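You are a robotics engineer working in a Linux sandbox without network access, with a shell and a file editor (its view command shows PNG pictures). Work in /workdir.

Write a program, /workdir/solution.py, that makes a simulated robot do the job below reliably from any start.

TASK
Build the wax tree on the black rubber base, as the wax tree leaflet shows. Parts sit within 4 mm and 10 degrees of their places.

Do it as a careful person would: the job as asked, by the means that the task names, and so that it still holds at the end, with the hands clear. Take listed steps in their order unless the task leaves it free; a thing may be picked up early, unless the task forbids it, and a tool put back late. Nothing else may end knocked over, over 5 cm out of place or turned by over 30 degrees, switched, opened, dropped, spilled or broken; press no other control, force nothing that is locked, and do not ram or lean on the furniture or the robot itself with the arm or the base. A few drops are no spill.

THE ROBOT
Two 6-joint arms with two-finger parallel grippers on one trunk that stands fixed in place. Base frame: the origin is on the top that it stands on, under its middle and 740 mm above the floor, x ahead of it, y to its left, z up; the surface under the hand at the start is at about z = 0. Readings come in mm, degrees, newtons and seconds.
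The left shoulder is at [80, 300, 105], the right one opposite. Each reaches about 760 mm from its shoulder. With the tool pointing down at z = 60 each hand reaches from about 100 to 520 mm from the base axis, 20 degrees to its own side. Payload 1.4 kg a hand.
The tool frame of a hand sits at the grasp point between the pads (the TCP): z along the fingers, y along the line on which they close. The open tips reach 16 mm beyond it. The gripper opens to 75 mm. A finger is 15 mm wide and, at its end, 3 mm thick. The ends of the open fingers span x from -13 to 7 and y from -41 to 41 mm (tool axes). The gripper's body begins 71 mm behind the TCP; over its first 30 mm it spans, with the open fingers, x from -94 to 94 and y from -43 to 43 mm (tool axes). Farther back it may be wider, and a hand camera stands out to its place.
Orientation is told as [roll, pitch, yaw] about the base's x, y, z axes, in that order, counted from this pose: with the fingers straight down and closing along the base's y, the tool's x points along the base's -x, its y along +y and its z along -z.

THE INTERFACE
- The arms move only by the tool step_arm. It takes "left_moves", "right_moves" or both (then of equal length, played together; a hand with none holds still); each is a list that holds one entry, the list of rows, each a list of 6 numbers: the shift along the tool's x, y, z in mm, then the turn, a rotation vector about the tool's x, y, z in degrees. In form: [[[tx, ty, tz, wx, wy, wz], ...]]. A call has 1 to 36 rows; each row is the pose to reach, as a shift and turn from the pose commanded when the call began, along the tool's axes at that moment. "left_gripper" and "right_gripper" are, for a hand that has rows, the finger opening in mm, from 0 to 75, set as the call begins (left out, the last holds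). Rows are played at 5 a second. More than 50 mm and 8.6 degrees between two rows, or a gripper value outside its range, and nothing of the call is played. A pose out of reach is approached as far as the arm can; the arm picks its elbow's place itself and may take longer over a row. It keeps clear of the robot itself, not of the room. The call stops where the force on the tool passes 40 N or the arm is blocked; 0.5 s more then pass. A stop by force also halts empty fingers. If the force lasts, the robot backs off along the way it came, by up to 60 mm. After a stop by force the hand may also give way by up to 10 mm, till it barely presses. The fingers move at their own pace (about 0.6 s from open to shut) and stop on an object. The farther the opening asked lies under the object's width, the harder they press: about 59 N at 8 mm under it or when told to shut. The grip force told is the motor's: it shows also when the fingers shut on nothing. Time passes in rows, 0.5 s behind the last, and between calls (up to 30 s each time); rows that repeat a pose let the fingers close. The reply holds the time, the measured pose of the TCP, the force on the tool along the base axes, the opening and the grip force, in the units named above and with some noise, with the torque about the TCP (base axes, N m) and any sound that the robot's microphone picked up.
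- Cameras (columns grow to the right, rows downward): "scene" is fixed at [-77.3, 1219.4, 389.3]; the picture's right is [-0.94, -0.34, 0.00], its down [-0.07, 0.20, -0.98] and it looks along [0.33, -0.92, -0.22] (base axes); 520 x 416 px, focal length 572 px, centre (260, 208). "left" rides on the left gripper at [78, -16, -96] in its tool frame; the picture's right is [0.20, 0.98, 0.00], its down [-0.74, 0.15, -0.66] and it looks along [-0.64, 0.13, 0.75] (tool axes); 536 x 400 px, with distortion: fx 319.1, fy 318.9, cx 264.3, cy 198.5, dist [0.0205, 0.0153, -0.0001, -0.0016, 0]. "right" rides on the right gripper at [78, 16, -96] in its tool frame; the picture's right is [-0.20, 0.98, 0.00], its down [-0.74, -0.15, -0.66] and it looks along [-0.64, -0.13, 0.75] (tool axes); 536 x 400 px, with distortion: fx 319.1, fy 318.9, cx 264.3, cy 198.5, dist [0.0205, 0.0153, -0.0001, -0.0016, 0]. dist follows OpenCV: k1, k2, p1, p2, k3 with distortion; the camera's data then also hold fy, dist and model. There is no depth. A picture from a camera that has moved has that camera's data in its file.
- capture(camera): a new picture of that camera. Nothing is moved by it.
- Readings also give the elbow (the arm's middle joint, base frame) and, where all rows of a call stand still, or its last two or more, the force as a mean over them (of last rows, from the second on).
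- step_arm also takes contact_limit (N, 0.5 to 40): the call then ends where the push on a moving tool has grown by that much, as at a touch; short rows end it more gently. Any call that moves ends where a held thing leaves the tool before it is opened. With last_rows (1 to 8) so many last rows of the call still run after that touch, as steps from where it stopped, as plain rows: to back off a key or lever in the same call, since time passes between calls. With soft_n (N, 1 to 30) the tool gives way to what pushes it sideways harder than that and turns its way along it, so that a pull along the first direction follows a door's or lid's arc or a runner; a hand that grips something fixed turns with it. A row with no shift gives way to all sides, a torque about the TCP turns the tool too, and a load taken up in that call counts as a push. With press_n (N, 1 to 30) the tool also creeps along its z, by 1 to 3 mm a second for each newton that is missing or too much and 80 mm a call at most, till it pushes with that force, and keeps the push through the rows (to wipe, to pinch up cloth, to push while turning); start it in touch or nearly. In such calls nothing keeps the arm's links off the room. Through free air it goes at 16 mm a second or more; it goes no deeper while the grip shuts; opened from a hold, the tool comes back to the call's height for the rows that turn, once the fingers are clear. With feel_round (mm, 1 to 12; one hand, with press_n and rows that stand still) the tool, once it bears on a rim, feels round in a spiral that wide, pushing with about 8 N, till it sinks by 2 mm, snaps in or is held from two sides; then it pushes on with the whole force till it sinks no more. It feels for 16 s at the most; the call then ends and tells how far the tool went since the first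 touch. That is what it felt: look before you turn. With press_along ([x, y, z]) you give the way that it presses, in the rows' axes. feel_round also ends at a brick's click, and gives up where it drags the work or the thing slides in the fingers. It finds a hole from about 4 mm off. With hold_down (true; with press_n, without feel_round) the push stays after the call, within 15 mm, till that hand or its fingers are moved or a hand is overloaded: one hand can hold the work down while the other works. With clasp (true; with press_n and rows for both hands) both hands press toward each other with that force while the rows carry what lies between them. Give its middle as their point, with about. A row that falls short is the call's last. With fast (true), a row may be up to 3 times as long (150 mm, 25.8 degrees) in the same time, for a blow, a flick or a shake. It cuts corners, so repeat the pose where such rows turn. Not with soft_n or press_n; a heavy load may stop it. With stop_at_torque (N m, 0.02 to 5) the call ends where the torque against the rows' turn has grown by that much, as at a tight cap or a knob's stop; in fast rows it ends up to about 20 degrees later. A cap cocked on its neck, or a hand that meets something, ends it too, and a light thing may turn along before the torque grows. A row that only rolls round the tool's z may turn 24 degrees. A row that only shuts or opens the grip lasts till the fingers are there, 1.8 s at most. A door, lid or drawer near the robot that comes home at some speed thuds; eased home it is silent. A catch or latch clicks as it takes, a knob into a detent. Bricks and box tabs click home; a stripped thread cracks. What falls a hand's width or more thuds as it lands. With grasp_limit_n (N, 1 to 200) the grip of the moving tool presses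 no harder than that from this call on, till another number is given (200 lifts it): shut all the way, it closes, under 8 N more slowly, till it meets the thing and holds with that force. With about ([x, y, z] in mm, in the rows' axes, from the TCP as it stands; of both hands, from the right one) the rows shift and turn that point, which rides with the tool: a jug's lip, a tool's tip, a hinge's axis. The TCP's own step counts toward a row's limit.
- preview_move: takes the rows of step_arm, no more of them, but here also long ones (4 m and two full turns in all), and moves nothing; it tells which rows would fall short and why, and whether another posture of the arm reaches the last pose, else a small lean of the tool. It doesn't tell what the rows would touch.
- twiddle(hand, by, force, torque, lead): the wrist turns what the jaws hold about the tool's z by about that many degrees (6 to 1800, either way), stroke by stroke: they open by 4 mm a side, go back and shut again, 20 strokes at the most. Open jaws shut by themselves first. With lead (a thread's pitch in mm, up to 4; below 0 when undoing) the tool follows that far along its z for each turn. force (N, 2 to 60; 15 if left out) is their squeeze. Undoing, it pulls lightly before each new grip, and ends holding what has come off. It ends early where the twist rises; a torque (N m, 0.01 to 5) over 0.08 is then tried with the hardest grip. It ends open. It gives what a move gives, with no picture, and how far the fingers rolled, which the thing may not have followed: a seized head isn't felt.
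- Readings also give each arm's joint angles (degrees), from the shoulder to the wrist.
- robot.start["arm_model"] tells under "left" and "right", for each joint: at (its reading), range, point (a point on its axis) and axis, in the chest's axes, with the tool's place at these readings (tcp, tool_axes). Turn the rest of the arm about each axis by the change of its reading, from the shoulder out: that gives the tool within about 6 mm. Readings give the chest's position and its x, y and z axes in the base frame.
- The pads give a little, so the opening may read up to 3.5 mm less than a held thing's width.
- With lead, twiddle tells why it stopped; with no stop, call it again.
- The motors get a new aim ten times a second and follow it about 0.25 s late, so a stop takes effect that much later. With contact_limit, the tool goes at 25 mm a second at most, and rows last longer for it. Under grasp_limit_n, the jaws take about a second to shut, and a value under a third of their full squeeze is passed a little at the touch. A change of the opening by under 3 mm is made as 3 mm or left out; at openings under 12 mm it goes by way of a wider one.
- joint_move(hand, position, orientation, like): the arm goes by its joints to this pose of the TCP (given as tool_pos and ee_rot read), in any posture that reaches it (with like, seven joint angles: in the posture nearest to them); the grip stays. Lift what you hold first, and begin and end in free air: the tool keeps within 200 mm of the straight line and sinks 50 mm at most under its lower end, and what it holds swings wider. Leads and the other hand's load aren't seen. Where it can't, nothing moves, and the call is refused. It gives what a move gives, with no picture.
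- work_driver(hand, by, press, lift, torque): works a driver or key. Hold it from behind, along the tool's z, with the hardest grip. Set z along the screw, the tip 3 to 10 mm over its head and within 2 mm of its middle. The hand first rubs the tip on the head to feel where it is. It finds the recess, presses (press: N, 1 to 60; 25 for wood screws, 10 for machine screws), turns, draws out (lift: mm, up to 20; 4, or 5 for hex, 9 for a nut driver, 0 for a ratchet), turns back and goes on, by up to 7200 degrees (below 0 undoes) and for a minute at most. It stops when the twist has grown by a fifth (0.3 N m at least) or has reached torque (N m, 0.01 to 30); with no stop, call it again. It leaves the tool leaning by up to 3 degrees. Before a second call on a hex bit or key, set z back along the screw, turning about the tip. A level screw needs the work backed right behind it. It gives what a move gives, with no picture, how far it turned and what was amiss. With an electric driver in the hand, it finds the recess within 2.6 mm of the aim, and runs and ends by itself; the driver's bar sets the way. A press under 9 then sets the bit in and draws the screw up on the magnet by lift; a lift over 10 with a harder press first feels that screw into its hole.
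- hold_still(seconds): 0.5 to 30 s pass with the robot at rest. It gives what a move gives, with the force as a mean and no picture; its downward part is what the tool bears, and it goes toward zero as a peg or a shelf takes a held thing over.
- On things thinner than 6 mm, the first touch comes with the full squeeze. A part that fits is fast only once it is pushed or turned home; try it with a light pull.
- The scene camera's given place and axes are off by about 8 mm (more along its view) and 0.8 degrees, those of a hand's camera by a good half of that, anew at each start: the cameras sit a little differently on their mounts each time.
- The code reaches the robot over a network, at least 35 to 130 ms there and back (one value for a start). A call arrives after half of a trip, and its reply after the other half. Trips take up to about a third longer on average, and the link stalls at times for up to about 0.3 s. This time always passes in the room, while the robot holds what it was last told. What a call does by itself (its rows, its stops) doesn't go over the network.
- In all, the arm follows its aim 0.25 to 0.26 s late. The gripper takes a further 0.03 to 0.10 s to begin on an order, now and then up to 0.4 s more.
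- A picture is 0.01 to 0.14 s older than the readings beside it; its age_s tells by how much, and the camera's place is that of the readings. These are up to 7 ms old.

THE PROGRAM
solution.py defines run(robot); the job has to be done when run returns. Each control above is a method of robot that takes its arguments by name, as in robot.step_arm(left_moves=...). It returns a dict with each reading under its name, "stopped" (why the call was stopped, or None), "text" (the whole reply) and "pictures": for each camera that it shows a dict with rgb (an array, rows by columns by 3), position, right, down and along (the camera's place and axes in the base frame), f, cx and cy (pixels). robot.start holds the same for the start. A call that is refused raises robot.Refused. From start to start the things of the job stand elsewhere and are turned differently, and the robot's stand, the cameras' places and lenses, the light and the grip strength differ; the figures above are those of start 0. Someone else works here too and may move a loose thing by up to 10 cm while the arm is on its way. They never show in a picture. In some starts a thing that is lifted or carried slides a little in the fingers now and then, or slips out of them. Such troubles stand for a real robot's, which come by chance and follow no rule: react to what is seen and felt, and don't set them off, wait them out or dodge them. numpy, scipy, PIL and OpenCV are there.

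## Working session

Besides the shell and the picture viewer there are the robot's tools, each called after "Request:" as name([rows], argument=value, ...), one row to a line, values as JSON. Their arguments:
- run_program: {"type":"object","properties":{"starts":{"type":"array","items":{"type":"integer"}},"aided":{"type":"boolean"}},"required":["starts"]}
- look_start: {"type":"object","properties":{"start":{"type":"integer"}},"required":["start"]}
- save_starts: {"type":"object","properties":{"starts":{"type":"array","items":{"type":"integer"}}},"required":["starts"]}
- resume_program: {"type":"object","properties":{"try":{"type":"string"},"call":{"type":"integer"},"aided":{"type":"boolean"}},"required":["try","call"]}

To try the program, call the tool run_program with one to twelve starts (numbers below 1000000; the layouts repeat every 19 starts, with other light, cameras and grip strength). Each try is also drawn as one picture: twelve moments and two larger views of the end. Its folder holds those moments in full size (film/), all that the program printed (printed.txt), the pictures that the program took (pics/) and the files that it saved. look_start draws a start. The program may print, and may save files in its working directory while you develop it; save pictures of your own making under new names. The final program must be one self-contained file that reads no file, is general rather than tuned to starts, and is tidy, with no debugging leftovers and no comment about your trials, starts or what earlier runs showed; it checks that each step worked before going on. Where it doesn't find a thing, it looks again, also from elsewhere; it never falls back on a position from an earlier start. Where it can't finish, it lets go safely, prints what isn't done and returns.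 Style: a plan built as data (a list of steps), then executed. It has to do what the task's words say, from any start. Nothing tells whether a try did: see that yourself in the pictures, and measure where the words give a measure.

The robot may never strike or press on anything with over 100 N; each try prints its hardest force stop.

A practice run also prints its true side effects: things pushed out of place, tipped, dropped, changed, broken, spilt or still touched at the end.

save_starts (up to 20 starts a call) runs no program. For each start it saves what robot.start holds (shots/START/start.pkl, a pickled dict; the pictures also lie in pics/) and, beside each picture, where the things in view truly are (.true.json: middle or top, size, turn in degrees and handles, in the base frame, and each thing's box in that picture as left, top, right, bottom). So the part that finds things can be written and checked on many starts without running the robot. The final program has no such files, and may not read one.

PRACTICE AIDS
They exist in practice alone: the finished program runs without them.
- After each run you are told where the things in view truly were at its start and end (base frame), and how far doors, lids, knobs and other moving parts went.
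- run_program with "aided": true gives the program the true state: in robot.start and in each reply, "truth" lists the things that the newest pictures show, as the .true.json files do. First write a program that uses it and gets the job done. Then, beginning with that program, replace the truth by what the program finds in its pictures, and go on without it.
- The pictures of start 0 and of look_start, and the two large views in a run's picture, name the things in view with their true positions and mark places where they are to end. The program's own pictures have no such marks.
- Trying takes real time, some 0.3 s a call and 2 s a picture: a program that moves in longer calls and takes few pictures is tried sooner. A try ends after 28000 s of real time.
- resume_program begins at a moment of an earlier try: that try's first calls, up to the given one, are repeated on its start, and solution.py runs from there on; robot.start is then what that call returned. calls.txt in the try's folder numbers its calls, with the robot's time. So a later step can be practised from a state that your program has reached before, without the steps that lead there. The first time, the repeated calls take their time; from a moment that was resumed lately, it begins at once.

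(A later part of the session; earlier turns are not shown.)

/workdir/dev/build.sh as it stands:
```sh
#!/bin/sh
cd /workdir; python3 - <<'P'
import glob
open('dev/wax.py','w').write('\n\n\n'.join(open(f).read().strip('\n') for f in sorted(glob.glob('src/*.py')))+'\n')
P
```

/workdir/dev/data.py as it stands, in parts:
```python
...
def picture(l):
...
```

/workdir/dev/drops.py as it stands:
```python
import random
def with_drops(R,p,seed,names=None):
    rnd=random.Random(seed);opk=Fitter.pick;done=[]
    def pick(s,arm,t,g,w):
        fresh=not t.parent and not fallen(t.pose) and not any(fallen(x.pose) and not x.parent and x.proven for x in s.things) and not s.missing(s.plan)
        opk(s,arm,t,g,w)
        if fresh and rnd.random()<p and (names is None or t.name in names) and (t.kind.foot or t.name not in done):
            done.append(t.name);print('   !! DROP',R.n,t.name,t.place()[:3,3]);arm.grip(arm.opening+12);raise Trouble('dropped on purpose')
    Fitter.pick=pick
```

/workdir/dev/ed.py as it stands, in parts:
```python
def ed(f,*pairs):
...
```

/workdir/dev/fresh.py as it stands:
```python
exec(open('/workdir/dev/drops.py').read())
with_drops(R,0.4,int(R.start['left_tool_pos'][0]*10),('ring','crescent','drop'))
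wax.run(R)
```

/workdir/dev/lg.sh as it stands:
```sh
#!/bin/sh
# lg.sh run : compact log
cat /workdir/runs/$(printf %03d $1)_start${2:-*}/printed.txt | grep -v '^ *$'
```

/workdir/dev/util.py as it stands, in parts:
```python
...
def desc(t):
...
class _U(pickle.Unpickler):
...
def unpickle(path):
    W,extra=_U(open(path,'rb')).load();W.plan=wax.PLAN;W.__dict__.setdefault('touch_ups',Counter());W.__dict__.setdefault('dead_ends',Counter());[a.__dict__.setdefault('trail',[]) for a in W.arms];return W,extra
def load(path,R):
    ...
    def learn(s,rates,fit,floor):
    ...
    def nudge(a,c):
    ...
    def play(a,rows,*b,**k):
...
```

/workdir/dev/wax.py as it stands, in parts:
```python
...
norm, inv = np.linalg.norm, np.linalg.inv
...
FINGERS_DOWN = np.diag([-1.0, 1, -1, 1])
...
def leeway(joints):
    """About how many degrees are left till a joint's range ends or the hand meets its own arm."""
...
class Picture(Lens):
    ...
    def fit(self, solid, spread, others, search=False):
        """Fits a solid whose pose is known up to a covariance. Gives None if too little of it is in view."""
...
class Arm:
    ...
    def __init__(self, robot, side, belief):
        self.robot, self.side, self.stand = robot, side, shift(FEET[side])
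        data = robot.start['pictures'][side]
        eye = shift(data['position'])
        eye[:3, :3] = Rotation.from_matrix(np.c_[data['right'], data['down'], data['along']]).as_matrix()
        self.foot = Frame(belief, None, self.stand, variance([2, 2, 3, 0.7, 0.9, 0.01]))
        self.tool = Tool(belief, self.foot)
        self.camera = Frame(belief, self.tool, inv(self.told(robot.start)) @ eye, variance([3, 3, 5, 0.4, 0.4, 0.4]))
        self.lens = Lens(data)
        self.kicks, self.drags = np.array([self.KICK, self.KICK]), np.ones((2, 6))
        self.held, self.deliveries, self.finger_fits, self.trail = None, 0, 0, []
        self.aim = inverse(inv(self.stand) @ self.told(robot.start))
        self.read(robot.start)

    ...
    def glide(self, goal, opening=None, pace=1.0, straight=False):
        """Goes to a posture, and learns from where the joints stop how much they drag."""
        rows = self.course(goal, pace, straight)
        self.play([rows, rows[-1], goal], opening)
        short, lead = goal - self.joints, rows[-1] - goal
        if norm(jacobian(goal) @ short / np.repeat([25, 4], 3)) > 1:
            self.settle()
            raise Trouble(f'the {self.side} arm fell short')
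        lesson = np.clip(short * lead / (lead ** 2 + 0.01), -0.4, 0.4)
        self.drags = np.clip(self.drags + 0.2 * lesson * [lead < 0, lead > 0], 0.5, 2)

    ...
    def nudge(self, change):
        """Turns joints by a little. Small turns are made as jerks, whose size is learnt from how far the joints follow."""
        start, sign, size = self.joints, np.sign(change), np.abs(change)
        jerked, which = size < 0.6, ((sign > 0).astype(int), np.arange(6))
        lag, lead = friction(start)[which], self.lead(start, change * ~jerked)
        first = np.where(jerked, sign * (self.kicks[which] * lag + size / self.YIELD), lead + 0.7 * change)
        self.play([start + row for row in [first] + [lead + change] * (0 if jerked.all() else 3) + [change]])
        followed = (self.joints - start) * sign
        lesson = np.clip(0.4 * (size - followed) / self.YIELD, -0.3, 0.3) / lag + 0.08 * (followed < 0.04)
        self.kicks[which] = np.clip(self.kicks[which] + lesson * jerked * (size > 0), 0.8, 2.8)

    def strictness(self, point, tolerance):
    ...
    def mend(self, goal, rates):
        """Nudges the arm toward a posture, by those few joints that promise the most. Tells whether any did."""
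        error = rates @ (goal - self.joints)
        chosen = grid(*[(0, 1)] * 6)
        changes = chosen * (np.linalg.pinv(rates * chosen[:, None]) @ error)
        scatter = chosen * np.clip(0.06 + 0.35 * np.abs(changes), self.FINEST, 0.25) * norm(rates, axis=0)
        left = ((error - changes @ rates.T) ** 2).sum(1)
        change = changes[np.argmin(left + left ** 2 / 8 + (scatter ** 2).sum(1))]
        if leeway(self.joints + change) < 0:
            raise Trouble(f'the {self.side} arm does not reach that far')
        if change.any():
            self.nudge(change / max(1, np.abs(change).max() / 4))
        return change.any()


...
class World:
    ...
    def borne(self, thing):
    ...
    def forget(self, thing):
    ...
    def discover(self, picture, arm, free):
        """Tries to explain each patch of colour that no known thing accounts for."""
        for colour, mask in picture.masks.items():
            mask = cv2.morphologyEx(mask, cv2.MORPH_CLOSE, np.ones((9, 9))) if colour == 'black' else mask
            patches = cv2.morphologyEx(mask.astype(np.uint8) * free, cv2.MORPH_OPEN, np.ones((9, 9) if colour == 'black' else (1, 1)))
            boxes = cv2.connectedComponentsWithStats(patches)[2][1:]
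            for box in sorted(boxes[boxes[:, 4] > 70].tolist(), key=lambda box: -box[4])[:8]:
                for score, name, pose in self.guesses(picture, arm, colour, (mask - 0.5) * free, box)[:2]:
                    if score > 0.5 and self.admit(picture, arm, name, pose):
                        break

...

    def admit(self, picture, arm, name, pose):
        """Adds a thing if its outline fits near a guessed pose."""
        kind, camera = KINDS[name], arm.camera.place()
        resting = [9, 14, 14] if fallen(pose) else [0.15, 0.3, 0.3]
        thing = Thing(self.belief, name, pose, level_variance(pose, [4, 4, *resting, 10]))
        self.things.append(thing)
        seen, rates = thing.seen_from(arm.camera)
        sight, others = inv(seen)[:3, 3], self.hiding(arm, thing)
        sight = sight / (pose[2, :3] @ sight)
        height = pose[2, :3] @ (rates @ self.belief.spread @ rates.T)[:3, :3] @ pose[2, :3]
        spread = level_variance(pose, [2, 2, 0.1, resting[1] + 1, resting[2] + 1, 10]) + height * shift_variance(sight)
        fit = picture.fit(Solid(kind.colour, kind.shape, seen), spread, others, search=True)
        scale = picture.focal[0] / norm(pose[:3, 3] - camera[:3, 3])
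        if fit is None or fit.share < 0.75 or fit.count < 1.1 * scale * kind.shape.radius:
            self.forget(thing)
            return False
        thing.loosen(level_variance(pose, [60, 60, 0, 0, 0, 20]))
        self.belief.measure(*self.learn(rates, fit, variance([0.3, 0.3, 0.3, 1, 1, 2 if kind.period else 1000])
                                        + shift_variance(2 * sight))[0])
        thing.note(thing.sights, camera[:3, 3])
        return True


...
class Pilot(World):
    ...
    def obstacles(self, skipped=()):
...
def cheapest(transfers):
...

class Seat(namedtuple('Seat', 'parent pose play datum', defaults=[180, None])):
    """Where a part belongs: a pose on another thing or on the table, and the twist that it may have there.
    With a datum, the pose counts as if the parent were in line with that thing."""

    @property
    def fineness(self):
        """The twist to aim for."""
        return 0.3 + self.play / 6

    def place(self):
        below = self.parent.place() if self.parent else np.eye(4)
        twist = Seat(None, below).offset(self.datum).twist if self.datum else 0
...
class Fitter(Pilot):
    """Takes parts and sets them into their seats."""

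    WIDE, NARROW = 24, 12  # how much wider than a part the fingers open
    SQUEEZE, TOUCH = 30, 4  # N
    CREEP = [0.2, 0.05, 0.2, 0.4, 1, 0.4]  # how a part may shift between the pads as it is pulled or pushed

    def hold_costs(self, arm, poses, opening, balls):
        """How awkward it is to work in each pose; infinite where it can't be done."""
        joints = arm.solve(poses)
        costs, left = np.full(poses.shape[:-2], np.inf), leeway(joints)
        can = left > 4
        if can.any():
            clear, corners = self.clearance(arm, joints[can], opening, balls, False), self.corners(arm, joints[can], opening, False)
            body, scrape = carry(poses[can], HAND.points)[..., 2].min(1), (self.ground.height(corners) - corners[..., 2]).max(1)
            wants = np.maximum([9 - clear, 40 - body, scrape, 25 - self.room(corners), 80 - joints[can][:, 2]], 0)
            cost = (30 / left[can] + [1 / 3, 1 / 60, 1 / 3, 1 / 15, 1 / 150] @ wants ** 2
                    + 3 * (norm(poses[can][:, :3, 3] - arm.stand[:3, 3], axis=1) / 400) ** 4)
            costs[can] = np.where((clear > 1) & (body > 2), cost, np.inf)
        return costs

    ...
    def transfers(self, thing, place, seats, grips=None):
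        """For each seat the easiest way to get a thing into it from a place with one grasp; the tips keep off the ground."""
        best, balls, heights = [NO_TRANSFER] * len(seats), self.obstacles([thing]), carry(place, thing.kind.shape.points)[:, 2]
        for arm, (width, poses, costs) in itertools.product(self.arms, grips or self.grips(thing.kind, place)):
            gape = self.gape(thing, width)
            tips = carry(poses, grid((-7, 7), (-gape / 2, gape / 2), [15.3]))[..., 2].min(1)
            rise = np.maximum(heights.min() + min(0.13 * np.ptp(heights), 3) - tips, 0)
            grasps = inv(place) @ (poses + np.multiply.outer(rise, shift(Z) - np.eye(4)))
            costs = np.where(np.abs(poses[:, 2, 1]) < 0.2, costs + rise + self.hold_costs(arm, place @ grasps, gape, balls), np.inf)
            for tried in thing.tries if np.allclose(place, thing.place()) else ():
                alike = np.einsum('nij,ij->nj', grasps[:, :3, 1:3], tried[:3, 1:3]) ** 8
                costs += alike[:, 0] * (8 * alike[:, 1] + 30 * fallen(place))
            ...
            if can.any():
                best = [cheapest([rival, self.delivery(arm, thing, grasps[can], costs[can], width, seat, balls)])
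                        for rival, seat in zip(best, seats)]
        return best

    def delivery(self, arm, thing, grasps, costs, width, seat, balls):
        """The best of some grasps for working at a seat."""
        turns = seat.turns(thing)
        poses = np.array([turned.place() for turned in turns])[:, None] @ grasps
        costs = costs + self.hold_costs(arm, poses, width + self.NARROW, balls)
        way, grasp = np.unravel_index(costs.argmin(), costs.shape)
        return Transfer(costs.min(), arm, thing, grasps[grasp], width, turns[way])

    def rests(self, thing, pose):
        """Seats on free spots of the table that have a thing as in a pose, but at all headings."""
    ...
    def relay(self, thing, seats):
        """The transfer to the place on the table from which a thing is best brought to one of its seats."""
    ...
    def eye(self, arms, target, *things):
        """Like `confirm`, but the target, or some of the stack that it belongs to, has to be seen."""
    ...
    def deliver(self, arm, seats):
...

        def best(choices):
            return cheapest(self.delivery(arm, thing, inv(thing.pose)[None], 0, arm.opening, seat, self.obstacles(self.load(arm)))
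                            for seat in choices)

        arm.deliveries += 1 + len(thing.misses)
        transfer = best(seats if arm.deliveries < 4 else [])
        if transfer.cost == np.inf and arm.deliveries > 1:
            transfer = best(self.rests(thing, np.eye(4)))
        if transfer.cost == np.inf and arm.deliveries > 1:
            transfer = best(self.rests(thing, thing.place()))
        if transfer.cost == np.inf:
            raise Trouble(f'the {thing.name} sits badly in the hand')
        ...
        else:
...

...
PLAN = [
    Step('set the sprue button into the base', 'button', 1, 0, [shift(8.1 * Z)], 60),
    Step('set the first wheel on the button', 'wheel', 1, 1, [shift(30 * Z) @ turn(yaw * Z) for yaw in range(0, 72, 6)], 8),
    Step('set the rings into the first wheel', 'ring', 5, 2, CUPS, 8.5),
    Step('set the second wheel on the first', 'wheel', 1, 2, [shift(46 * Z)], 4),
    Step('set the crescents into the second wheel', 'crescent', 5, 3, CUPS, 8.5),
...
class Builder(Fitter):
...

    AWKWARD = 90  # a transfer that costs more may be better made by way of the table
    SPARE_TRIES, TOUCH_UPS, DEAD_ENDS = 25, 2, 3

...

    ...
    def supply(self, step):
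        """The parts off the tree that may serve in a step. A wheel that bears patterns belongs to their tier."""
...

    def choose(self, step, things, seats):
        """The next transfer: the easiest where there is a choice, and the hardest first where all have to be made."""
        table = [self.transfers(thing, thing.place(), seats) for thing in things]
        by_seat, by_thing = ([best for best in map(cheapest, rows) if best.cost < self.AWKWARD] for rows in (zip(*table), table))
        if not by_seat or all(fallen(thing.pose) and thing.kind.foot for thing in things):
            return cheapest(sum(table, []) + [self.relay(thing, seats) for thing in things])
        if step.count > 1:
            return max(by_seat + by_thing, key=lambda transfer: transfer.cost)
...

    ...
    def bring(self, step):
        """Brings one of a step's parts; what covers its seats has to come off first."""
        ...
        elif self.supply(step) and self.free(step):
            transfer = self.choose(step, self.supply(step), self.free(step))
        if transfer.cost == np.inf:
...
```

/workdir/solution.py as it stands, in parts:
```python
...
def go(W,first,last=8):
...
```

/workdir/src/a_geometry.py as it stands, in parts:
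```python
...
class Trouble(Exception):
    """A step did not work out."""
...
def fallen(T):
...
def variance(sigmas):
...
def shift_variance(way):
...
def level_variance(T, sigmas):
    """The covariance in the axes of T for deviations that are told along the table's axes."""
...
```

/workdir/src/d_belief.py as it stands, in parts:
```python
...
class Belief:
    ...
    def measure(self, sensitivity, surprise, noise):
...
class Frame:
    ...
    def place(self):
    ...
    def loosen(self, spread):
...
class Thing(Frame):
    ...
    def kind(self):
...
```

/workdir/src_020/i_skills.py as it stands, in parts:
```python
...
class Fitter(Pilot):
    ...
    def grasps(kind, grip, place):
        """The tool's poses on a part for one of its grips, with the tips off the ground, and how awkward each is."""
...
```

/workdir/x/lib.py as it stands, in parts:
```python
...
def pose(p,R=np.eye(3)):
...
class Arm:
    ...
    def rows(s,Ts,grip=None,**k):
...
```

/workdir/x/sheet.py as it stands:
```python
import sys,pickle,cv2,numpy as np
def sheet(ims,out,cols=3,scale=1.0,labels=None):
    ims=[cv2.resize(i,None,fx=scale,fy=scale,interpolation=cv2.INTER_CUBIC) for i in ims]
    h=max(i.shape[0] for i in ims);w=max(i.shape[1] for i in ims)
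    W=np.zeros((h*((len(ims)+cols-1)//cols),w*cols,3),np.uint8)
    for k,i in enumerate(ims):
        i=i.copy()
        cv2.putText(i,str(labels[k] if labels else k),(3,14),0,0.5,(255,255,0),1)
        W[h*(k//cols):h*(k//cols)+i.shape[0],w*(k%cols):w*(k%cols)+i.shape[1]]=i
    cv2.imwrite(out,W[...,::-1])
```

```bash
cd /workdir; cat src/d_* src/e_*
```

```text
# ---------------------------------------------------------------- what is believed

class Belief:
    """An extended Kalman filter; each frame owns some rows of its covariance."""

    def __init__(self):
        self.frames = []
        self.spread = np.zeros((0, 0))

    def add(self, frame, spread):
        frame.rows = len(self.spread) + np.arange(len(spread))
        self.frames.append(frame)
        self.spread = block_diag(self.spread, spread)

    def remove(self, frame):
        self.frames.remove(frame)
        self.spread = np.delete(np.delete(self.spread, frame.rows, 0), frame.rows, 1)
        for other in self.frames:
            if other.rows[0] > frame.rows[0]:
                other.rows = other.rows - len(frame.rows)

    def measure(self, sensitivity, surprise, noise):
        shared = sensitivity @ self.spread
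        gain = np.linalg.solve(shared @ sensitivity.T + noise, shared).T
        self.spread -= gain @ shared
        self.spread = (self.spread + self.spread.T) / 2
        step = gain @ surprise
        for frame in self.frames:
            frame.correct(step[frame.rows])


class Frame:
    """An uncertain pose that rides on another frame, or on the table if it has no parent."""

    def __init__(self, belief, parent, pose, spread):
        self.belief, self.parent, self.pose = belief, parent, pose
        self.effect = np.eye(6)
        belief.add(self, spread)

    def correct(self, step):
        self.pose = self.pose @ motion(step)

    def place(self):
        return self.parent.place() @ self.pose if self.parent else self.pose

    def sensitivity(self):
        """How this frame moves, in its own axes, with each unknown of the filter."""
        if self.parent:
            rates = adjoint(inv(self.pose)) @ self.parent.sensitivity()
        else:
            rates = np.zeros((6, len(self.belief.spread)))
        rates[:, self.rows] += self.effect
        return rates

    def seen_from(self, other):
        """This frame's pose in another one, and that pose's sensitivity."""
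        if other is None:
            return self.place(), self.sensitivity()
        pose = inv(other.place()) @ self.place()
        return pose, self.sensitivity() - adjoint(inv(pose)) @ other.sensitivity()

    def loosen(self, spread):
        self.belief.spread[np.ix_(self.rows, self.rows)] += spread

    def attach(self, parent):
        self.pose, rates = self.seen_from(parent)
        self.parent = parent
        spread = self.belief.spread
        spread[self.rows] = rates @ spread
        spread[:, self.rows] = spread @ rates.T


class Tool(Frame):
    """The tool's true pose. A joint is off by a fixed angle, by its give and its play under load, and by chance."""

    CHANCE = np.array([0.12, 0.07, 0.07, 0.09, 0.09, 0.1])

    def __init__(self, belief, foot):
        sigmas = np.r_[2, 1, 1, 2.5, 2.5, 4, [0.02] * 3, [0.05] * 3, [0.1] * 6, self.CHANCE]
        super().__init__(belief, foot, np.eye(4), variance(sigmas))
        self.errors = np.outer([0, -0.05, -0.08, 0], np.ones(6))
        self.joints, self.causes = np.zeros(6), np.ones((4, 6))

    def offset(self):
        return (self.errors * self.causes).sum(0)

    def correct(self, step):
        self.errors += step.reshape(4, 6)
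        self.pose = forward(self.joints + self.offset())[0]

    def doubt(self):
        self.loosen(variance(np.r_[[0.03] * 6, [0] * 12, self.CHANCE]))

    def follow(self, joints, aim):
        """Takes the joints' readings after a move."""
        load = weight_torque(joints) / STIFFNESS + aim - joints
        self.joints, self.causes[1], self.causes[2] = joints, load, np.tanh(load / 0.3)
        self.errors[3] = 0
        chance, spread = self.rows[18:], self.belief.spread
        spread[chance] = 0
        spread[:, chance] = 0
        self.loosen(variance(np.r_[[0.015] * 6, [0] * 12, self.CHANCE]))
        self.pose = forward(joints + self.offset())[0]
        self.effect = np.tile(jacobian(joints + self.offset()), 4) * self.causes.ravel()


class Thing(Frame):
    """A part of the kit. It lies loose, rides on a tool, or sits on another thing."""

    APART = np.cos(13 * RAD)

    def __init__(self, belief, name, pose, spread):
        super().__init__(belief, None, pose, spread)
        self.name = name
        self.sights, self.misses = [], []  # directions, well apart, in which it was seen, and has been missed since
        self.tries = []  # the tool's poses on it in which a hand has set out to take it

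    @property
    def kind(self):
        return KINDS[self.name]

    @property
    def checked(self):
        return len(self.sights) > 1

    @property
    def proven(self):
        return self.parent is not None or self.checked

    def note(self, directions, eye):
        way = unit(self.middle() - eye)
        if all(way @ before < self.APART for before in directions):
            directions.append(way)

    def stack(self):
        """This thing and those that it sits on."""
        return [self] + (self.parent.stack() if isinstance(self.parent, Thing) else [])

    def come_to_rest(self):
        """Notes that a part of the trunk, left alone, stands straight on the axis of what bears it."""
        straight, which = shift(self.pose[2, 3] * Z) @ turn(heading(self.pose[:3, 0]) * Z), [0, 1, 3, 4]
        self.belief.measure(np.eye(len(self.belief.spread))[self.rows[which]], six_of(inv(self.pose) @ straight)[which],
                            variance([0.5, 0.5, 0.7, 0.7]))

    def middle(self):
        return carry(self.place(), self.kind.shape.middle)

    def balls(self):
        return np.c_[carry(self.place(), self.kind.balls[:, :3]), self.kind.balls[:, 3]]
# ---------------------------------------------------------------- pictures

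COLOURS = {  # the hues at which a likeness sets in, is full, wanes and ends; the saturations at which it sets in and is full
    'red': ((338, 348, 369, 380), (0.15, 0.5)), 'pink': ((285, 315, 345, 356), (0.07, 0.3)),
    'yellow': ((33, 43, 62, 80), (0.15, 0.55)), 'green': ((60, 95, 155, 185), (0.07, 0.33)),
    'blue': ((180, 205, 245, 300), (0.12, 0.4))}

Solid = namedtuple('Solid', 'colour shape pose')
Fit = namedtuple('Fit', 'pose information pull share count')


class Lens:
    def __init__(self, data):
        self.focal = np.array([data['f'], data.get('fy', data['f'])])
        self.centre = np.array([data['cx'], data['cy']]) - 0.4
        self.distortion = np.array(data.get('dist', np.zeros(5)), float)
        self.size = np.array(data['rgb'].shape[1::-1])

    def pixels(self, points):
        x, y = np.moveaxis(points[..., :2] / np.maximum(points[..., 2:], 1), -1, 0)
        k1, k2, p1, p2, k3 = self.distortion
        r = np.minimum(x * x + y * y, 1.5)
        swell = 1 + r * (k1 + r * (k2 + r * k3)) + np.clip(2 * p1 * y + 2 * p2 * x, -0.02, 0.02)
        return np.stack([x * swell + p2 * r, y * swell + p1 * r], -1) * self.focal + self.centre

    def ray(self, pixel):
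        ray = Z.copy()
        for _ in range(4):
            ray[:2] += (pixel - self.pixels(ray)) / self.focal
        return ray

    def shows(self, pixels, margin):
        return ((pixels > margin) & (pixels < self.size - 1 - margin)).all(-1)

    def paint(self, solids):
        canvas = np.zeros(self.size[::-1], np.uint8)
        for _, shape, pose in solids:
            points = carry(pose, shape.points)
            corners = (8 * self.pixels(points)).astype(np.int32)
            for piece in shape.pieces:
                if points[piece, 2].min() > 15:
                    cv2.fillConvexPoly(canvas, cv2.convexHull(corners[piece]), 1, shift=3)
        return canvas


def grown(mask, pixels):
    return cv2.dilate(mask, cv2.getStructuringElement(cv2.MORPH_ELLIPSE, (2 * pixels + 1,) * 2))


def sample(image, pixels):
    return cv2.remap(image, pixels.astype(np.float32), None, cv2.INTER_LINEAR, borderMode=cv2.BORDER_REPLICATE)


class Picture(Lens):
    """A picture in which solids, posed in the camera's frame, are fitted by their outlines."""

    FEWEST = 7  # points of an outline

    def __init__(self, data):
        super().__init__(data)
        tints = unit(data['rgb'][::8, ::8].reshape(-1, 3) + 1.0) * 3 ** 0.5
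        greys = tints[np.argsort(np.ptp(tints, axis=1))[:len(tints) * 3 // 4]]
        self.rgb = (data['rgb'] / np.median(greys, axis=0)).astype(np.float32)
        hue, saturation, value = cv2.split(cv2.cvtColor(cv2.GaussianBlur(self.rgb, (0, 0), 0.7), cv2.COLOR_RGB2HSV))
        chroma = saturation * value
        self.grey = chroma < 0.22 * value
        self.likeness = {'black': -4 * np.log(value + 10)}
        self.masks = {'black': np.float32((value < 0.42 * np.percentile(value[::4, ::4], 70)) & (chroma < 16))}
        for colour, (hues, (pale, full)) in COLOURS.items():
            by_hue = np.interp(range(361), hues, (0, 1, 1, 0), period=360).astype(np.float32)[hue.astype(int)]
            self.likeness[colour] = by_hue * np.clip((chroma / (value + 8) - pale) / (full - pale), 0, 1)
            self.masks[colour] = np.float32(self.likeness[colour] > 0.55)

    def contour(self, solid, others):
        """The points of a solid's outline, in its own frame, that stand out clearly, and their normals."""
        colour, shape, pose = solid
        points, normals = shape.outline(inv(pose)[:3, 3], (2 + shape.radius / 50) / self.focal[0])
        seen = carry(pose, points)
        keep = np.flatnonzero((seen[:, 2] > 25) & self.shows(self.pixels(seen), 5))
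        for other in [solid] + others:
            sight, outward = unit(seen[keep]), normals[keep] @ pose[:3, :3].T / self.focal[0]
            rays = unit(np.vstack([sight + pixels * outward for pixels in (0.3, 2.5, -2)]))
            eye = inv(other.pose)
            reach = other.shape.hit(eye[:3, 3], rays @ eye[:3, :3].T).reshape(3, -1)
            hidden = (reach < norm(seen[keep], axis=1)).any(0) & (other is not solid)
            blends = np.isfinite(reach[:2]).any(0) & (other.colour == colour)
            keep = keep[~hidden & ~blends]
        return points[keep], normals[keep]

    def project(self, pose, points, normals):
        """Pixels and normals of outline points, and how far each moves along its normal as the solid moves."""
        seen = carry(pose, points)
        pixels = self.pixels(seen)
        outward = unit(self.pixels(seen + 0.1 * normals @ pose[:3, :3].T) - pixels)
        scaled = outward * self.focal
        slope = np.c_[scaled, -(scaled * seen[:, :2]).sum(1) / seen[:, 2]] / seen[:, 2:] @ pose[:3, :3]
        return pixels, outward, np.c_[slope, np.cross(points, slope) * RAD]

    def edges(self, colour, pixels, outward, reach):
        """How far along each normal the colour ends, and whether it does so within reach."""
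        def profile(image, start, steps):
            return sample(image, pixels[:, None] + outward[:, None] * (start[:, None] + steps)[..., None])

        steps = np.arange(-reach - 2, reach + 2.1, 0.5)
        middles, start = steps[2:-2], np.zeros(len(pixels))
        if colour == 'black':
            inside = -np.sqrt(profile(self.rgb, start, steps).mean(2)) / 5
        else:
            inside = profile(self.likeness[colour], start, steps)
        drop = inside[:, :-4] - inside[:, 4:]
        offset, found = middles[(drop * (2 * reach + 1 - np.abs(middles))).argmax(1)], drop.max(1) > 0.18
        steps = np.arange(-2.5, 2.6, 0.5)
        for _ in range(2):
            colours = profile(self.rgb, offset, steps)
            colours *= (colours / (colours.mean((1, 2), keepdims=True) + 1)) ** 0.4 / 1.4  # blur favours the bright side
            if colour == 'yellow':  # in shade it differs from wood and red wax by little but its hue
                hue = unit(np.cross(colours[:, 0].mean(0), np.ones(3)))
                colours += 2 * colours @ np.outer(hue, hue)
            if colour != 'black':
                colours -= 0.8 * colours.mean(2, keepdims=True)
            contrast = colours[:, 0] - colours[:, -1]
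            fall = np.maximum(((colours[:, :-2] - colours[:, 2:]) * unit(contrast)[:, None]).sum(2), 0) ** 3 + 1e-6
            offset = offset + fall @ steps[1:-1] / fall.sum(1)
        return offset + (0.15 if colour == 'black' else 0.07), found & (norm(contrast, axis=1) > 12)

    def search(self, solid, points, normals, spread):
        """The pose, among those that the covariance allows, at which the outline best encloses the colour."""
        pixels, outward, rates = self.project(solid.pose, points, normals)
        drift = np.stack([self.pixels(carry(solid.pose @ motion(step), points)) - pixels for step in np.eye(6)])
        few = slice(None, None, 1 + len(points) // 90)
        root = np.linalg.cholesky(spread)
        doubt = norm(rates @ root, axis=1).mean()
        draws = np.random.default_rng(0).normal(size=(1500, 6))
        draws[0] = 0
        best = np.zeros(6)
        for scale, count in (1.3, 1500), (0.5, 600), (0.2, 300), (0.1, 200):
            blur = np.clip(doubt * scale / 6, 0.8, 5)
            mask = cv2.GaussianBlur(self.likeness[solid.colour], (0, 0), blur)
            tried = best + scale * draws[:count]
            moved = pixels[few] + np.tensordot(tried @ root.T, drift[:, few], 1)
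            step = (1 + blur) * outward[few]
            score = np.clip(sample(mask, moved - step) - sample(mask, moved + step), -0.5, 1).mean(1)
            best = tried[np.argmax(score - 0.004 * (tried ** 2).sum(1))]
        return solid.pose @ motion(root @ best)

    def fit(self, solid, spread, others, search=False):
        """Fits a solid whose pose is known up to a covariance. Gives None if too little of it is in view."""
        spread = spread + 1e-6 * np.eye(6)
        prior, pose = inv(spread), solid.pose
        points, normals = self.contour(solid, others)
        if search and len(points) >= self.FEWEST:
            pose = self.search(solid, points, normals, spread)
        traced = solid.pose
        for reach in (5, 4, 3, 2, 2) if search else (4, 3, 2):
            if np.abs(six_of(inv(traced) @ pose)).max() > 2:
                traced = pose
                points, normals = self.contour(solid._replace(pose=pose), others)
            if len(points) < self.FEWEST:
                return None
            pixels, outward, rates = self.project(pose, points, normals)
            offset, found = self.edges(solid.colour, pixels, outward, reach)
            weight = found / (1 + (offset / (0.12 * reach ** 2)) ** 2) / 0.5 ** 2
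            rates, gone = np.c_[rates, np.ones(len(rates))], six_of(inv(solid.pose) @ pose)
            table = (rates.T * weight) @ np.c_[rates, offset + rates[:, :6] @ gone]
            table = table[:6] - np.outer(table[:6, 6], table[6]) / (table[6, 6] + 0.15 ** -2)  # edges share a bias
            information, pull = table[:, :6], table[:, 7]
            step = np.linalg.solve(information + prior, pull)
            pose = solid.pose @ motion(step)
        hits = found & (np.abs(offset - rates[:, :6] @ (step - gone)) < 1)
        shaded = (sample(self.rgb, (pixels - 2 * outward)[None])[0].max(1) < 40) & (solid.colour != 'black')
        return Fit(pose, information, pull, hits.mean() / (1 - min(np.mean(shaded & ~hits), 0.2)), len(points))

    def match(self, solid, evidence, box):
        """Slides a solid's silhouette over a box of the picture. Gives the best score, up to 1, and that shift."""
        silhouette = self.paint([solid])
        x, y, width, height = cv2.boundingRect(silhouette)
        left, top, box_width, box_height, area = box
        if not 0.35 * area < cv2.countNonZero(silhouette) < 2.5 * area:
            return 0, np.zeros(2)
        inside = np.pad(silhouette[y:y + height, x:x + width], 4)
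        rim = grown(inside, 4) - grown(inside, 1)
        kernel = (inside / inside.sum() - rim / rim.sum()).astype(np.float32)
        size = np.maximum([box_width, box_height], [width, height]) + np.abs([box_width - width, box_height - height]) + 16
        corner = np.array([left + box_width // 2, top + box_height // 2]) - size // 2
        window = cv2.warpAffine(evidence, np.c_[np.eye(2), -corner], tuple(size.tolist()))
        _, score, _, at = cv2.minMaxLoc(cv2.matchTemplate(window, kernel, cv2.TM_CCORR))
        return score, corner + at + 4 - (x, y)
```

```bash
cd /workdir; cp -r src src_025; cat > dev/e1.py <<'E'
from ed import ed
ed('i_', '''class Seat(namedtuple('Seat', 'parent pose play datum', defaults=[180, None])):
    """Where a part belongs: a pose on another thing or on the table, and the twist that it may have there.
    With a datum, the pose counts as if the parent were in line with that thing."""
''', '''class Seat(namedtuple('Seat', 'parent pose play datum tenant', defaults=[180, None, None])):
    """Where a part belongs: a pose on another thing or on the table, and the twist that it may have there.
    With a datum, the pose counts as if the parent were in line with that thing. A tenant has to be moved out first."""
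''',
'''    WIDE, NARROW = 24, 12  # how much''', '''    AWKWARD = 90  # a transfer that costs more may be better made by way of the table
    WIDE, NARROW = 24, 12  # how much''',
'''np.maximum([9 - clear, 40 - body,''', '''np.maximum([9 - clear, 4.5 - clear, 40 - body,''',
'''[1 / 3, 1 / 60, 1 / 3, 1 / 15, 1 / 150]''', '''[1 / 3, 10, 1 / 60, 1 / 3, 1 / 15, 1 / 150]''',
'''self.delivery(arm, thing, grasps[can], costs[can], width, seat, balls)])
                        for rival, seat in zip(best, seats)]''', '''self.delivery(arm, thing, grasps[can], costs[can], width, seat)])
                        for rival, seat in zip(best, seats)]''',
'''    def delivery(self, arm, thing, grasps, costs, width, seat, balls):
        """The best of some grasps for working at a seat."""
        turns = seat.turns(thing)
''', '''    def delivery(self, arm, thing, grasps, costs, width, seat):
        """The best of some grasps for working at a seat."""
        turns, balls = seat.turns(thing), self.obstacles([thing, seat.tenant] + self.borne(thing))
''',
'''        costs = costs + self.hold_costs(arm, poses, width + self.NARROW, balls)
''', '''        costs = costs + self.hold_costs(arm, poses, width + self.NARROW, balls) + 40 * bool(seat.tenant)
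''',
'''            return cheapest(self.delivery(arm, thing, inv(thing.pose)[None], 0, arm.opening, seat, self.obstacles(self.load(arm)))
                            for seat in choices)
''', '''            return cheapest(self.delivery(arm, thing, inv(thing.pose)[None], 0, arm.opening, seat) for seat in choices)
''',
'''        if transfer.cost == np.inf and arm.deliveries > 1:
            transfer = best(self.rests(thing, np.eye(4)))
        if transfer.cost == np.inf and arm.deliveries > 1:
            transfer = best(self.rests(thing, thing.place()))
''', '''        for pose in [np.eye(4)] * (not thing.kind.foot) + [thing.place(), FINGERS_DOWN @ thing.pose]:
            if transfer.cost > self.AWKWARD and arm.deliveries > 1:
                transfer = cheapest([transfer, best(self.rests(thing, pose))])
''')
ed('j_', '''    AWKWARD = 90  # a transfer that costs more may be better made by way of the table
''', '',
'''    def choose(self, step, things, seats):
        """The next transfer: the easiest where there is a choice, and the hardest first where all have to be made."""
        table = [self.transfers(thing, thing.place(), seats) for thing in things]
        by_seat, by_thing = ([best for best in map(cheapest, rows) if best.cost < self.AWKWARD] for rows in (zip(*table), table))
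        if not by_seat or all(fallen(thing.pose) and thing.kind.foot for thing in things):
            return cheapest(sum(table, []) + [self.relay(thing, seats) for thing in things])
''', '''    def rescue(self, step, thing):
        """The next transfer for a part that is hard to bring. It may go by way of the table, or another may make room for it."""
        sitting, free = self.sitting(step), self.free(step)
        moves = {tenant: cheapest(self.transfers(tenant, tenant.place(), free)) for tenant in sitting}
        seats = free + [seat._replace(tenant=tenant) for tenant, seat in sitting.items() if moves[tenant].cost < self.AWKWARD]
        best = cheapest(self.transfers(thing, thing.place(), seats) + [self.relay(thing, seats)])
        return moves.get(best.seat and best.seat.tenant, best)

    def choose(self, step):
        """The next transfer: the easiest where there is a choice, and the hardest first where all have to be made."""
        things = self.supply(step)
        best = cheapest(self.rescue(step, thing) for thing in things if thing.kind.foot and fallen(thing.pose))
        if best.cost < np.inf:
            return best
        table = [self.transfers(thing, thing.place(), self.free(step)) for thing in things]
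        by_seat, by_thing = ([best for best in map(cheapest, rows) if best.cost < self.AWKWARD] for rows in (zip(*table), table))
        if not by_seat:
            return cheapest(self.rescue(step, thing) for thing in things)
''',
'''self.choose(step, self.supply(step), self.free(step))''', '''self.choose(step)''')
ed('g_', '''    def admit(self, picture, arm, name, pose):
        """Adds a thing if its outline fits near a guessed pose."""
''', '''    def admit(self, picture, arm, name, pose, rough):
        """Adds a thing if its outline fits near a guessed pose. After a rough guess, it starts over from that fit."""
''',
'''        scale = picture.focal[0] / norm(pose[:3, 3] - camera[:3, 3])
        if fit is None or fit.share < 0.75 or fit.count < 1.1 * scale * kind.shape.radius:
            self.forget(thing)
            return False
        thing.loosen(level_variance(pose, [60, 60, 0, 0, 0, 20]))
        self.belief.measure(*self.learn(rates, fit, variance([0.3, 0.3, 0.3, 1, 1, 2 if kind.period else 1000])
                                        + shift_variance(2 * sight))[0])
''', '''        scale = picture.focal[0] / norm(pose[:3, 3] - camera[:3, 3])
        if fit is None or rough or fit.share < 0.75 or fit.count < 1.1 * scale * kind.shape.radius:
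            self.forget(thing)
            return bool(fit and rough) and self.admit(picture, arm, name, camera @ fit.pose, False)
        thing.loosen(level_variance(pose, [60, 60, 0, 0, 0, 20]))
        angle = 5 if fallen(pose) else 1
        floor = variance([0.3, 0.3, 0.3, angle, angle, 1 + angle if kind.period else 1000]) + shift_variance(2 * sight)
        self.belief.measure(*self.learn(rates, fit, floor)[0])
''',
'''self.admit(picture, arm, name, pose):
                        break''', '''self.admit(picture, arm, name, pose, fallen(pose)):
                        break''')
ed('f_', '''        self.kicks, self.drags = np.array([self.KICK, self.KICK]), np.ones((2, 6))
''', '''        self.kicks, self.drags, self.strays = np.array([self.KICK, self.KICK]), np.ones((2, 6)), np.zeros(6)
''',
'''        self.play([rows, rows[-1], goal], opening)
''', '''        self.play([rows, rows[-1], goal], opening)
        self.strays[:] = 0
''',
'''        self.kicks[which] = np.clip(self.kicks[which] + lesson * jerked * (size > 0), 0.8, 2.8)
''', '''        self.kicks[which] = np.clip(self.kicks[which] + lesson * jerked * (size > 0), 0.6, 2.8)
        self.strays += 0.5 * (np.abs(followed - size) - self.strays) * jerked * (size > 0)
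''',
'''        """Nudges the arm toward a posture, by those few joints that promise the most. Tells whether any did."""
''', '''        """Nudges the arm toward a posture by those few joints that promise the most, and rather not by those that have
        strayed lately. Tells whether any nudge promised a gain."""
''',
'''        change = changes[np.argmin(left + left ** 2 / 8 + (scatter ** 2).sum(1))]
        if leeway(self.joints + change) < 0:
            raise Trouble(f'the {self.side} arm does not reach that far')
        if change.any():
            self.nudge(change / max(1, np.abs(change).max() / 4))
        return change.any()
''', '''        costs = left + left ** 2 / 8 + (scatter ** 2).sum(1)
        gainful, wary = costs < costs[0], chosen @ (np.maximum(self.strays - 0.2, 0) * norm(rates, axis=0)) ** 2
        if not gainful.any():
            return False
        change = changes[gainful][(costs + wary)[gainful].argmin()]
        if leeway(self.joints + change) < 0:
            raise Trouble(f'the {self.side} arm does not reach that far')
        self.nudge(change / max(1, np.abs(change).max() / 4))
        return True
''')
E
cd dev && python3 e1.py && cd .. && sh dev/build.sh
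sed -i "s/\[a.__dict__.setdefault('trail',\[\]) for a in W.arms\]/[(a.__dict__.setdefault('trail',[]),a.__dict__.setdefault('strays',np.zeros(6))) for a in W.arms]/" dev/util.py
grep -n "setdefault" dev/util.py; cat dev/ed.py; ls runs | tail -8; sh dev/sum.sh 25 23 | grep -v 'joints allow' | cut -c1-220 | head -90
```

```text
53:    W,extra=_U(open(path,'rb')).load();W.plan=wax.PLAN;W.__dict__.setdefault('touch_ups',Counter());W.__dict__.setdefault('dead_ends',Counter());[(a.__dict__.setdefault('trail',[]),a.__dict__.setdefault('strays',np.zeros(6))) for a in W.arms];return W,extra
def ed(f,*pairs):
    f='/workdir/src/'+[x for x in __import__('os').listdir('/workdir/src') if x.startswith(f)][0]
    s=open(f).read()
    for a,b in zip(pairs[::2],pairs[1::2]):
        assert s.count(a)==1,(f,s.count(a),a)
        s=s.replace(a,b)
    open(f,'w').write(s)
024_start27
024_start28
024_start30
024_start38
025_start21
025_start23
025_start25
025_start29
== 23  picks 28
380 [363 left ring(342.9,44.7,5.]    !! DROP 380 ring [342.87  44.11  59.76]
380 [363 left ring(342.9,44.7,5.] Trying again: dropped on purpose.
402 [388 left ring(344.3,43.7,5.]    !! DROP 402 ring [342.48  43.95  59.89]
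402 [388 left ring(344.3,43.7,5.] Trying again: dropped on purpose.
424 [412 left ring(341.9,44.3,4.]    !! DROP 424 ring [342.58  44.41  60.03]
424 [412 left ring(341.9,44.3,4.] Trying again: dropped on purpose.
484 [466 left ring(342.5,46.3,5.]    !! DROP 484 ring [344.    44.91  59.04]
484 [466 left ring(342.5,46.3,5.] Trying again: dropped on purpose.
804 [788 left crescent(289.4,87.]    !! DROP 804 crescent [289.14  86.72  59.65]
804 [788 left crescent(289.4,87.] Trying again: dropped on purpose.
915 [902 left drop(161.4,402.8,5]    !! DROP 915 drop [161.52 403.55  59.64]
915 [902 left drop(161.4,402.8,5] Trying again: dropped on purpose.
1173 [1153 right drop(264.8,184.7,2] Trying again: the right arm does not reach that far.
1200 [1176 left drop(264.7,185.3,2] Trying again: no way is seen to set the drops into the third wheel.
   x2
1408 [1204 right drop(266.1,188.2,1] RESPIN 1409 crescent [ 2.92 -0.53 -3.79]
1516 [1204 right drop(266.1,188.2,1] Trying again: the right hand does not come to rest at its goal.
1521 [1204 right drop(266.1,188.2,1] Trying again: the drop sits badly in the hand.
   x19
1592 [1204 right drop(266.1,188.2,1] Not done: set the sprue button into the base.
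1592 [1204 right drop(266.1,188.2,1] Not done: set the first wheel on the button.
1592 [1204 right drop(266.1,188.2,1] Not done: set the drops into the third wheel.
1592 [1204 right drop(266.1,188.2,1] Not done: set the star on top.
TREE bu -0/11 | wh -2/11(b2.4 h1.1) | ri -1/8 +2/6 -2/5 -1/7 +2/5 | wh +0/0 | cr -3/7 -4/7 +3/8 -0/8 +1/8 | wh -1/1 | dr -22/9 +4/1 -12/6 -11/4
```

```bash
cd /workdir; ls runs/025_start23/ck_* | sed 's/.*ck_//;s/.pkl//' | sort -n | tr '\n' ' '; echo; ls runs/025_start25/ck_* | sed 's/.*ck_//;s/.pkl//' | sort -n | tr '\n' ' '; echo;  sh dev/sum.sh 25 25 | grep -v 'joints allow' | cut -c1-220 | head -40; cat > dev/t1.py <<'E'
from util import *
for path in sys.argv[1:]:
    W,_=unpickle('/workdir/runs/025_start%s/ck_%s.pkl'%tuple(path.split(':')))
    st=[s for s in PLAN if len(W.sitting(s))<s.count][0]
    t=time.time();r=W.choose(st)
    print(path,[desc(x) for x in W.supply(st)],'->',round(r.cost),r.arm and r.arm.side,r.thing and desc(r.thing),r.width,r.seat and (r.seat.parent and r.seat.parent.name,r.seat.place()[:3,3]),'%.1f s'%(time.time()-t))
E
```

```text
182 226 268 312 363 388 412 430 466 490 529 570 609 651 697 744 788 816 862 902 933 988 1027 1080 1128 1153 1176 1200 1202 1204 1521 1524 1527 1530 1533 1536 1539 1542 1545 1548 1551 1554 1557 1560 1563 1566 1569 1572 1575 
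40 103 145 169 208 247 294 316 357 379 397 447 492 535 559 598 646 685 713 754 785 825 859 878 898 945 983 1021 1063 1071 1073 1075 1119 
== 25  picks 29
163 [145 left ring(333.7,57.2,4.]    !! DROP 163 ring [333.89  56.6   58.36]
163 [145 left ring(333.7,57.2,4.] Trying again: dropped on purpose.
310 [294 left ring(242.2,43.1,5.]    !! DROP 310 ring [242.25  43.37  58.83]
310 [294 left ring(242.2,43.1,5.] Trying again: dropped on purpose.
373 [357 left ring(150.7,28.7,4.]    !! DROP 373 ring [151.14  28.46  59.45]
373 [357 left ring(150.7,28.7,4.] Trying again: dropped on purpose.
391 [379 left ring(150.8,30.1,5.]    !! DROP 391 ring [151.21  27.73  59.33]
391 [379 left ring(150.8,30.1,5.] Trying again: dropped on purpose.
553 [535 left crescent(234.0,92.]    !! DROP 553 crescent [233.4   92.35  60.1 ]
553 [535 left crescent(234.0,92.] Trying again: dropped on purpose.
702 [685 left crescent(279.4,99.]    !! DROP 702 crescent [279.69  97.79  59.69]
702 [685 left crescent(279.4,99.] Trying again: dropped on purpose.
754 [713 left crescent(282.0,97.] STRAIGHTEN 754 crescent [  0.16  -0.16   6.17 -14.59]
785 [754 left crescent(332.3,202] STRAIGHTENED 785 crescent [ 0.34 -0.22  0.26 -1.14]
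872 [859 left drop(306.0,374.1,5]    !! DROP 872 drop [306.34 374.09  59.46]
872 [859 left drop(306.0,374.1,5] Trying again: dropped on purpose.
890 [878 left drop(306.6,374.1,5]    !! DROP 890 drop [305.28 373.93  59.78]
890 [878 left drop(306.6,374.1,5] Trying again: dropped on purpose.
996 [983 left drop(214.9,380.9,5]    !! DROP 996 drop [216.68 381.78  61.83]
996 [983 left drop(214.9,380.9,5] Trying again: dropped on purpose.
1063 [1021 left drop(260.4,377.9,5] Trying again: no way is seen to set the drops into the third wheel.
   x3
1119 [1075 left star(314.4,459.0,-] Not done: set the drops into the third wheel.
TREE bu +0/0 | wh -3/0 | ri +2/0 +1/0 +3/0 -1/0 -1/0 | wh +2/0 | cr +3/0 -1/1 +1/0 +3/7 +0/0 | wh +1/1 | dr -0/6 +1/2 +5/5 -2/0 | st +3/1
```

```bash
cd /workdir/dev; OMP_NUM_THREADS=1 python3 t1.py 23:933 23:988 23:1027 23:1128 23:1153 23:1176 23:1204 25:1021 25:1063
```

```text
23:933 ['drop(343.6,375.6,5.0 y82 l0.4 e13 m0)', 'drop(298.1,382.5,5.0 y82 l0.5 e10 m0)', 'drop(207.1,396.1,5.0 y81 l0.2 e11 m0)', 'drop(252.6,389.4,5.0 y81 l0.4 e10 m0)', 'drop(130.8,399.3,16.4 y91 l88.4 e2 m0)'] -> 45 left drop(130.8,399.3,16.4 y91 l88.4 e2 m0) 16.38706479930096 (None, array([240.34, 482.59,   6.69])) 1.3 s
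23:988 ['drop(298.1,382.5,5.0 y82 l0.5 e10 m0)', 'drop(207.1,396.2,5.0 y81 l0.2 e11 m0)', 'drop(252.6,389.4,5.0 y81 l0.4 e10 m0)', 'drop(130.8,399.4,16.4 y91 l88.4 e2 m0)'] -> 45 left drop(130.8,399.4,16.4 y91 l88.4 e2 m0) 16.380295784597024 (None, array([240.34, 482.57,   6.7 ])) 1.3 s
23:1027 ['drop(207.1,396.2,4.9 y81 l0.2 e12 m0)', 'drop(252.5,389.4,5.0 y81 l0.3 e10 m0)', 'drop(130.8,399.4,16.4 y91 l88.4 e2 m0)'] -> 45 left drop(130.8,399.4,16.4 y91 l88.4 e2 m0) 16.379276041133835 (None, array([236.34, 474.58,   6.7 ])) 1.3 s
23:1128 ['drop(130.4,400.4,16.7 y89 l90.2 e4 m0)'] -> 17 left drop(344.9,248.6,132.5 y66 l0.3 e18 m0) 6 ('wheel', array([377.37, 265.5 , 132.97])) 1.5 s
23:1153 ['drop(264.8,184.7,2.6 y29 l90.4 e6 m0)'] -> 17 left drop(344.8,248.7,132.5 y66 l0.2 e18 m0) 6 ('wheel', array([377.33, 265.61, 133.01])) 1.8 s
23:1176 ['drop(264.7,185.3,2.5 y29 l89.4 e7 m0)'] -> 83 left drop(264.7,185.3,2.5 y29 l89.4 e7 m0) 18.19933892928762 (None, array([313.1 , 295.47,   3.46])) 1.9 s
23:1204 ['drop(266.1,188.2,1.3 y29 l88.0 e7 m0)'] -> 18 left drop(345.0,248.9,132.6 y66 l0.3 e18 m0) 6 ('wheel', array([377.49, 265.74, 133.05])) 1.7 s
25:1021 ['drop(260.4,377.9,5.1 y86 l0.3 e12 m0)', 'drop(200.1,381.3,14.9 y84 l86.1 e2 m0)'] -> 80 left drop(200.1,381.3,14.9 y84 l86.1 e2 m0) 17.768979119179676 (None, array([251.89, 442.91,   2.66])) 1.4 s
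25:1063 ['drop(199.5,382.7,17.2 y84 l89.1 e4 m0)'] -> 15 left drop(308.3,232.2,132.3 y92 l0.2 e15 m0) 6 ('wheel', array([331.23, 203.61, 132.96])) 1.6 s
```

```bash
cd /workdir; cat > dev/resume.py <<'E'
W,_=load('/workdir/runs/025_start25/ck_1063.pkl',R)
go(W,7)
E
echo "wax.run(R)" > dev/fresh.py; cat solution.py | head -3; grep -n "^106[0-5]" runs/025_start25/calls.txt | cut -c1-150
```

```text
import sys; sys.path.insert(0,'/workdir/dev')
from util import *
import traceback
1060:1060 1400.4 s capture
1061:1061 1403.0 s step_arm
1062:1062 1403.0 s capture
1063:1063 1403.3 s capture
1064:1064 1406.1 s capture
1065:1065 1406.5 s capture
```

Request:
resume_program(try="025_start25", call=1063, aided=true)

```text
start 25: the program ran to its end; ended at 1563 s after 144 calls; force stops 0; side effects: none; picture: runs/026_start25/film.png
truly, at the start (base frame, mm): rubber sprue base middle [356.0, 237.0, 13.0], turned -124.0 degrees; wax sprue button middle [228.0, 587.0, 21.0], turned -30.0 degrees; wax runner wheel middle [128.0, 481.0, 29.0], turned 130.0 degrees; wax ring pattern middle [170.0, 29.0, 24.0], turned -80.0 degrees; wax ring pattern middle [216.0, 37.0, 24.0], turned -80.0 degrees; wax ring pattern middle [261.0, 45.0, 24.0], turned -80.0 degrees; wax ring pattern middle [306.0, 53.0, 24.0], turned -80.0 degrees; wax ring pattern middle [352.0, 61.0, 24.0], turned -80.0 degrees; wax runner wheel middle [345.0, 567.0, 29.0], turned -156.0 degrees; wax crescent pattern middle [162.0, 79.0, 20.0], turned -80.0 degrees; wax crescent pattern middle [207.0, 87.0, 20.0], turned -80.0 degrees; wax crescent pattern middle [253.0, 94.0, 20.0], turned -80.0 degrees; wax crescent pattern middle [298.0, 102.0, 20.0], turned -80.0 degrees;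 wax crescent pattern middle [343.0, 110.0, 20.0], turned -80.0 degrees; wax runner wheel middle [476.0, 535.0, 29.0], turned -129.0 degrees; wax drop pattern middle [273.0, 380.0, 24.0], turned -93.0 degrees
truly, at the end (base frame, mm): rubber sprue base middle [356.0, 237.0, 13.0], turned -124.0 degrees; wax sprue button middle [356.0, 237.0, 28.0], turned 168.0 degrees; wax runner wheel middle [358.0, 235.0, 66.0], turned 58.0 degrees; wax ring pattern middle [348.0, 207.0, 60.0], turned -13.0 degrees; wax ring pattern middle [382.0, 221.0, 60.0], turned 61.0 degrees; wax ring pattern middle [344.0, 265.0, 60.0], turned 21.0 degrees; wax ring pattern middle [325.0, 234.0, 60.0], turned -84.0 degrees; wax runner wheel middle [358.0, 239.0, 112.0], turned 131.0 degrees; wax crescent pattern middle [343.0, 265.0, 102.0], turned 24.0 degrees; wax crescent pattern middle [349.0, 206.0, 102.0], turned -13.0 degrees; wax crescent pattern middle [382.0, 221.0, 102.0], turned 61.0 degrees; wax crescent pattern middle [380.0, 257.0, 102.0], turned -44.0 degrees; wax crescent pattern middle [324.0, 234.0, 102.0], turned -81.0 degrees; wax runner wheel middle [355.0, 239.0, 158.0], turned -158.0 degrees; wax drop pattern middle [325.0, 234.0, 151.0], turned -75.0 degrees; wax drop pattern middle [380.0, 257.0, 151.0], turned 128.0 degrees
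```

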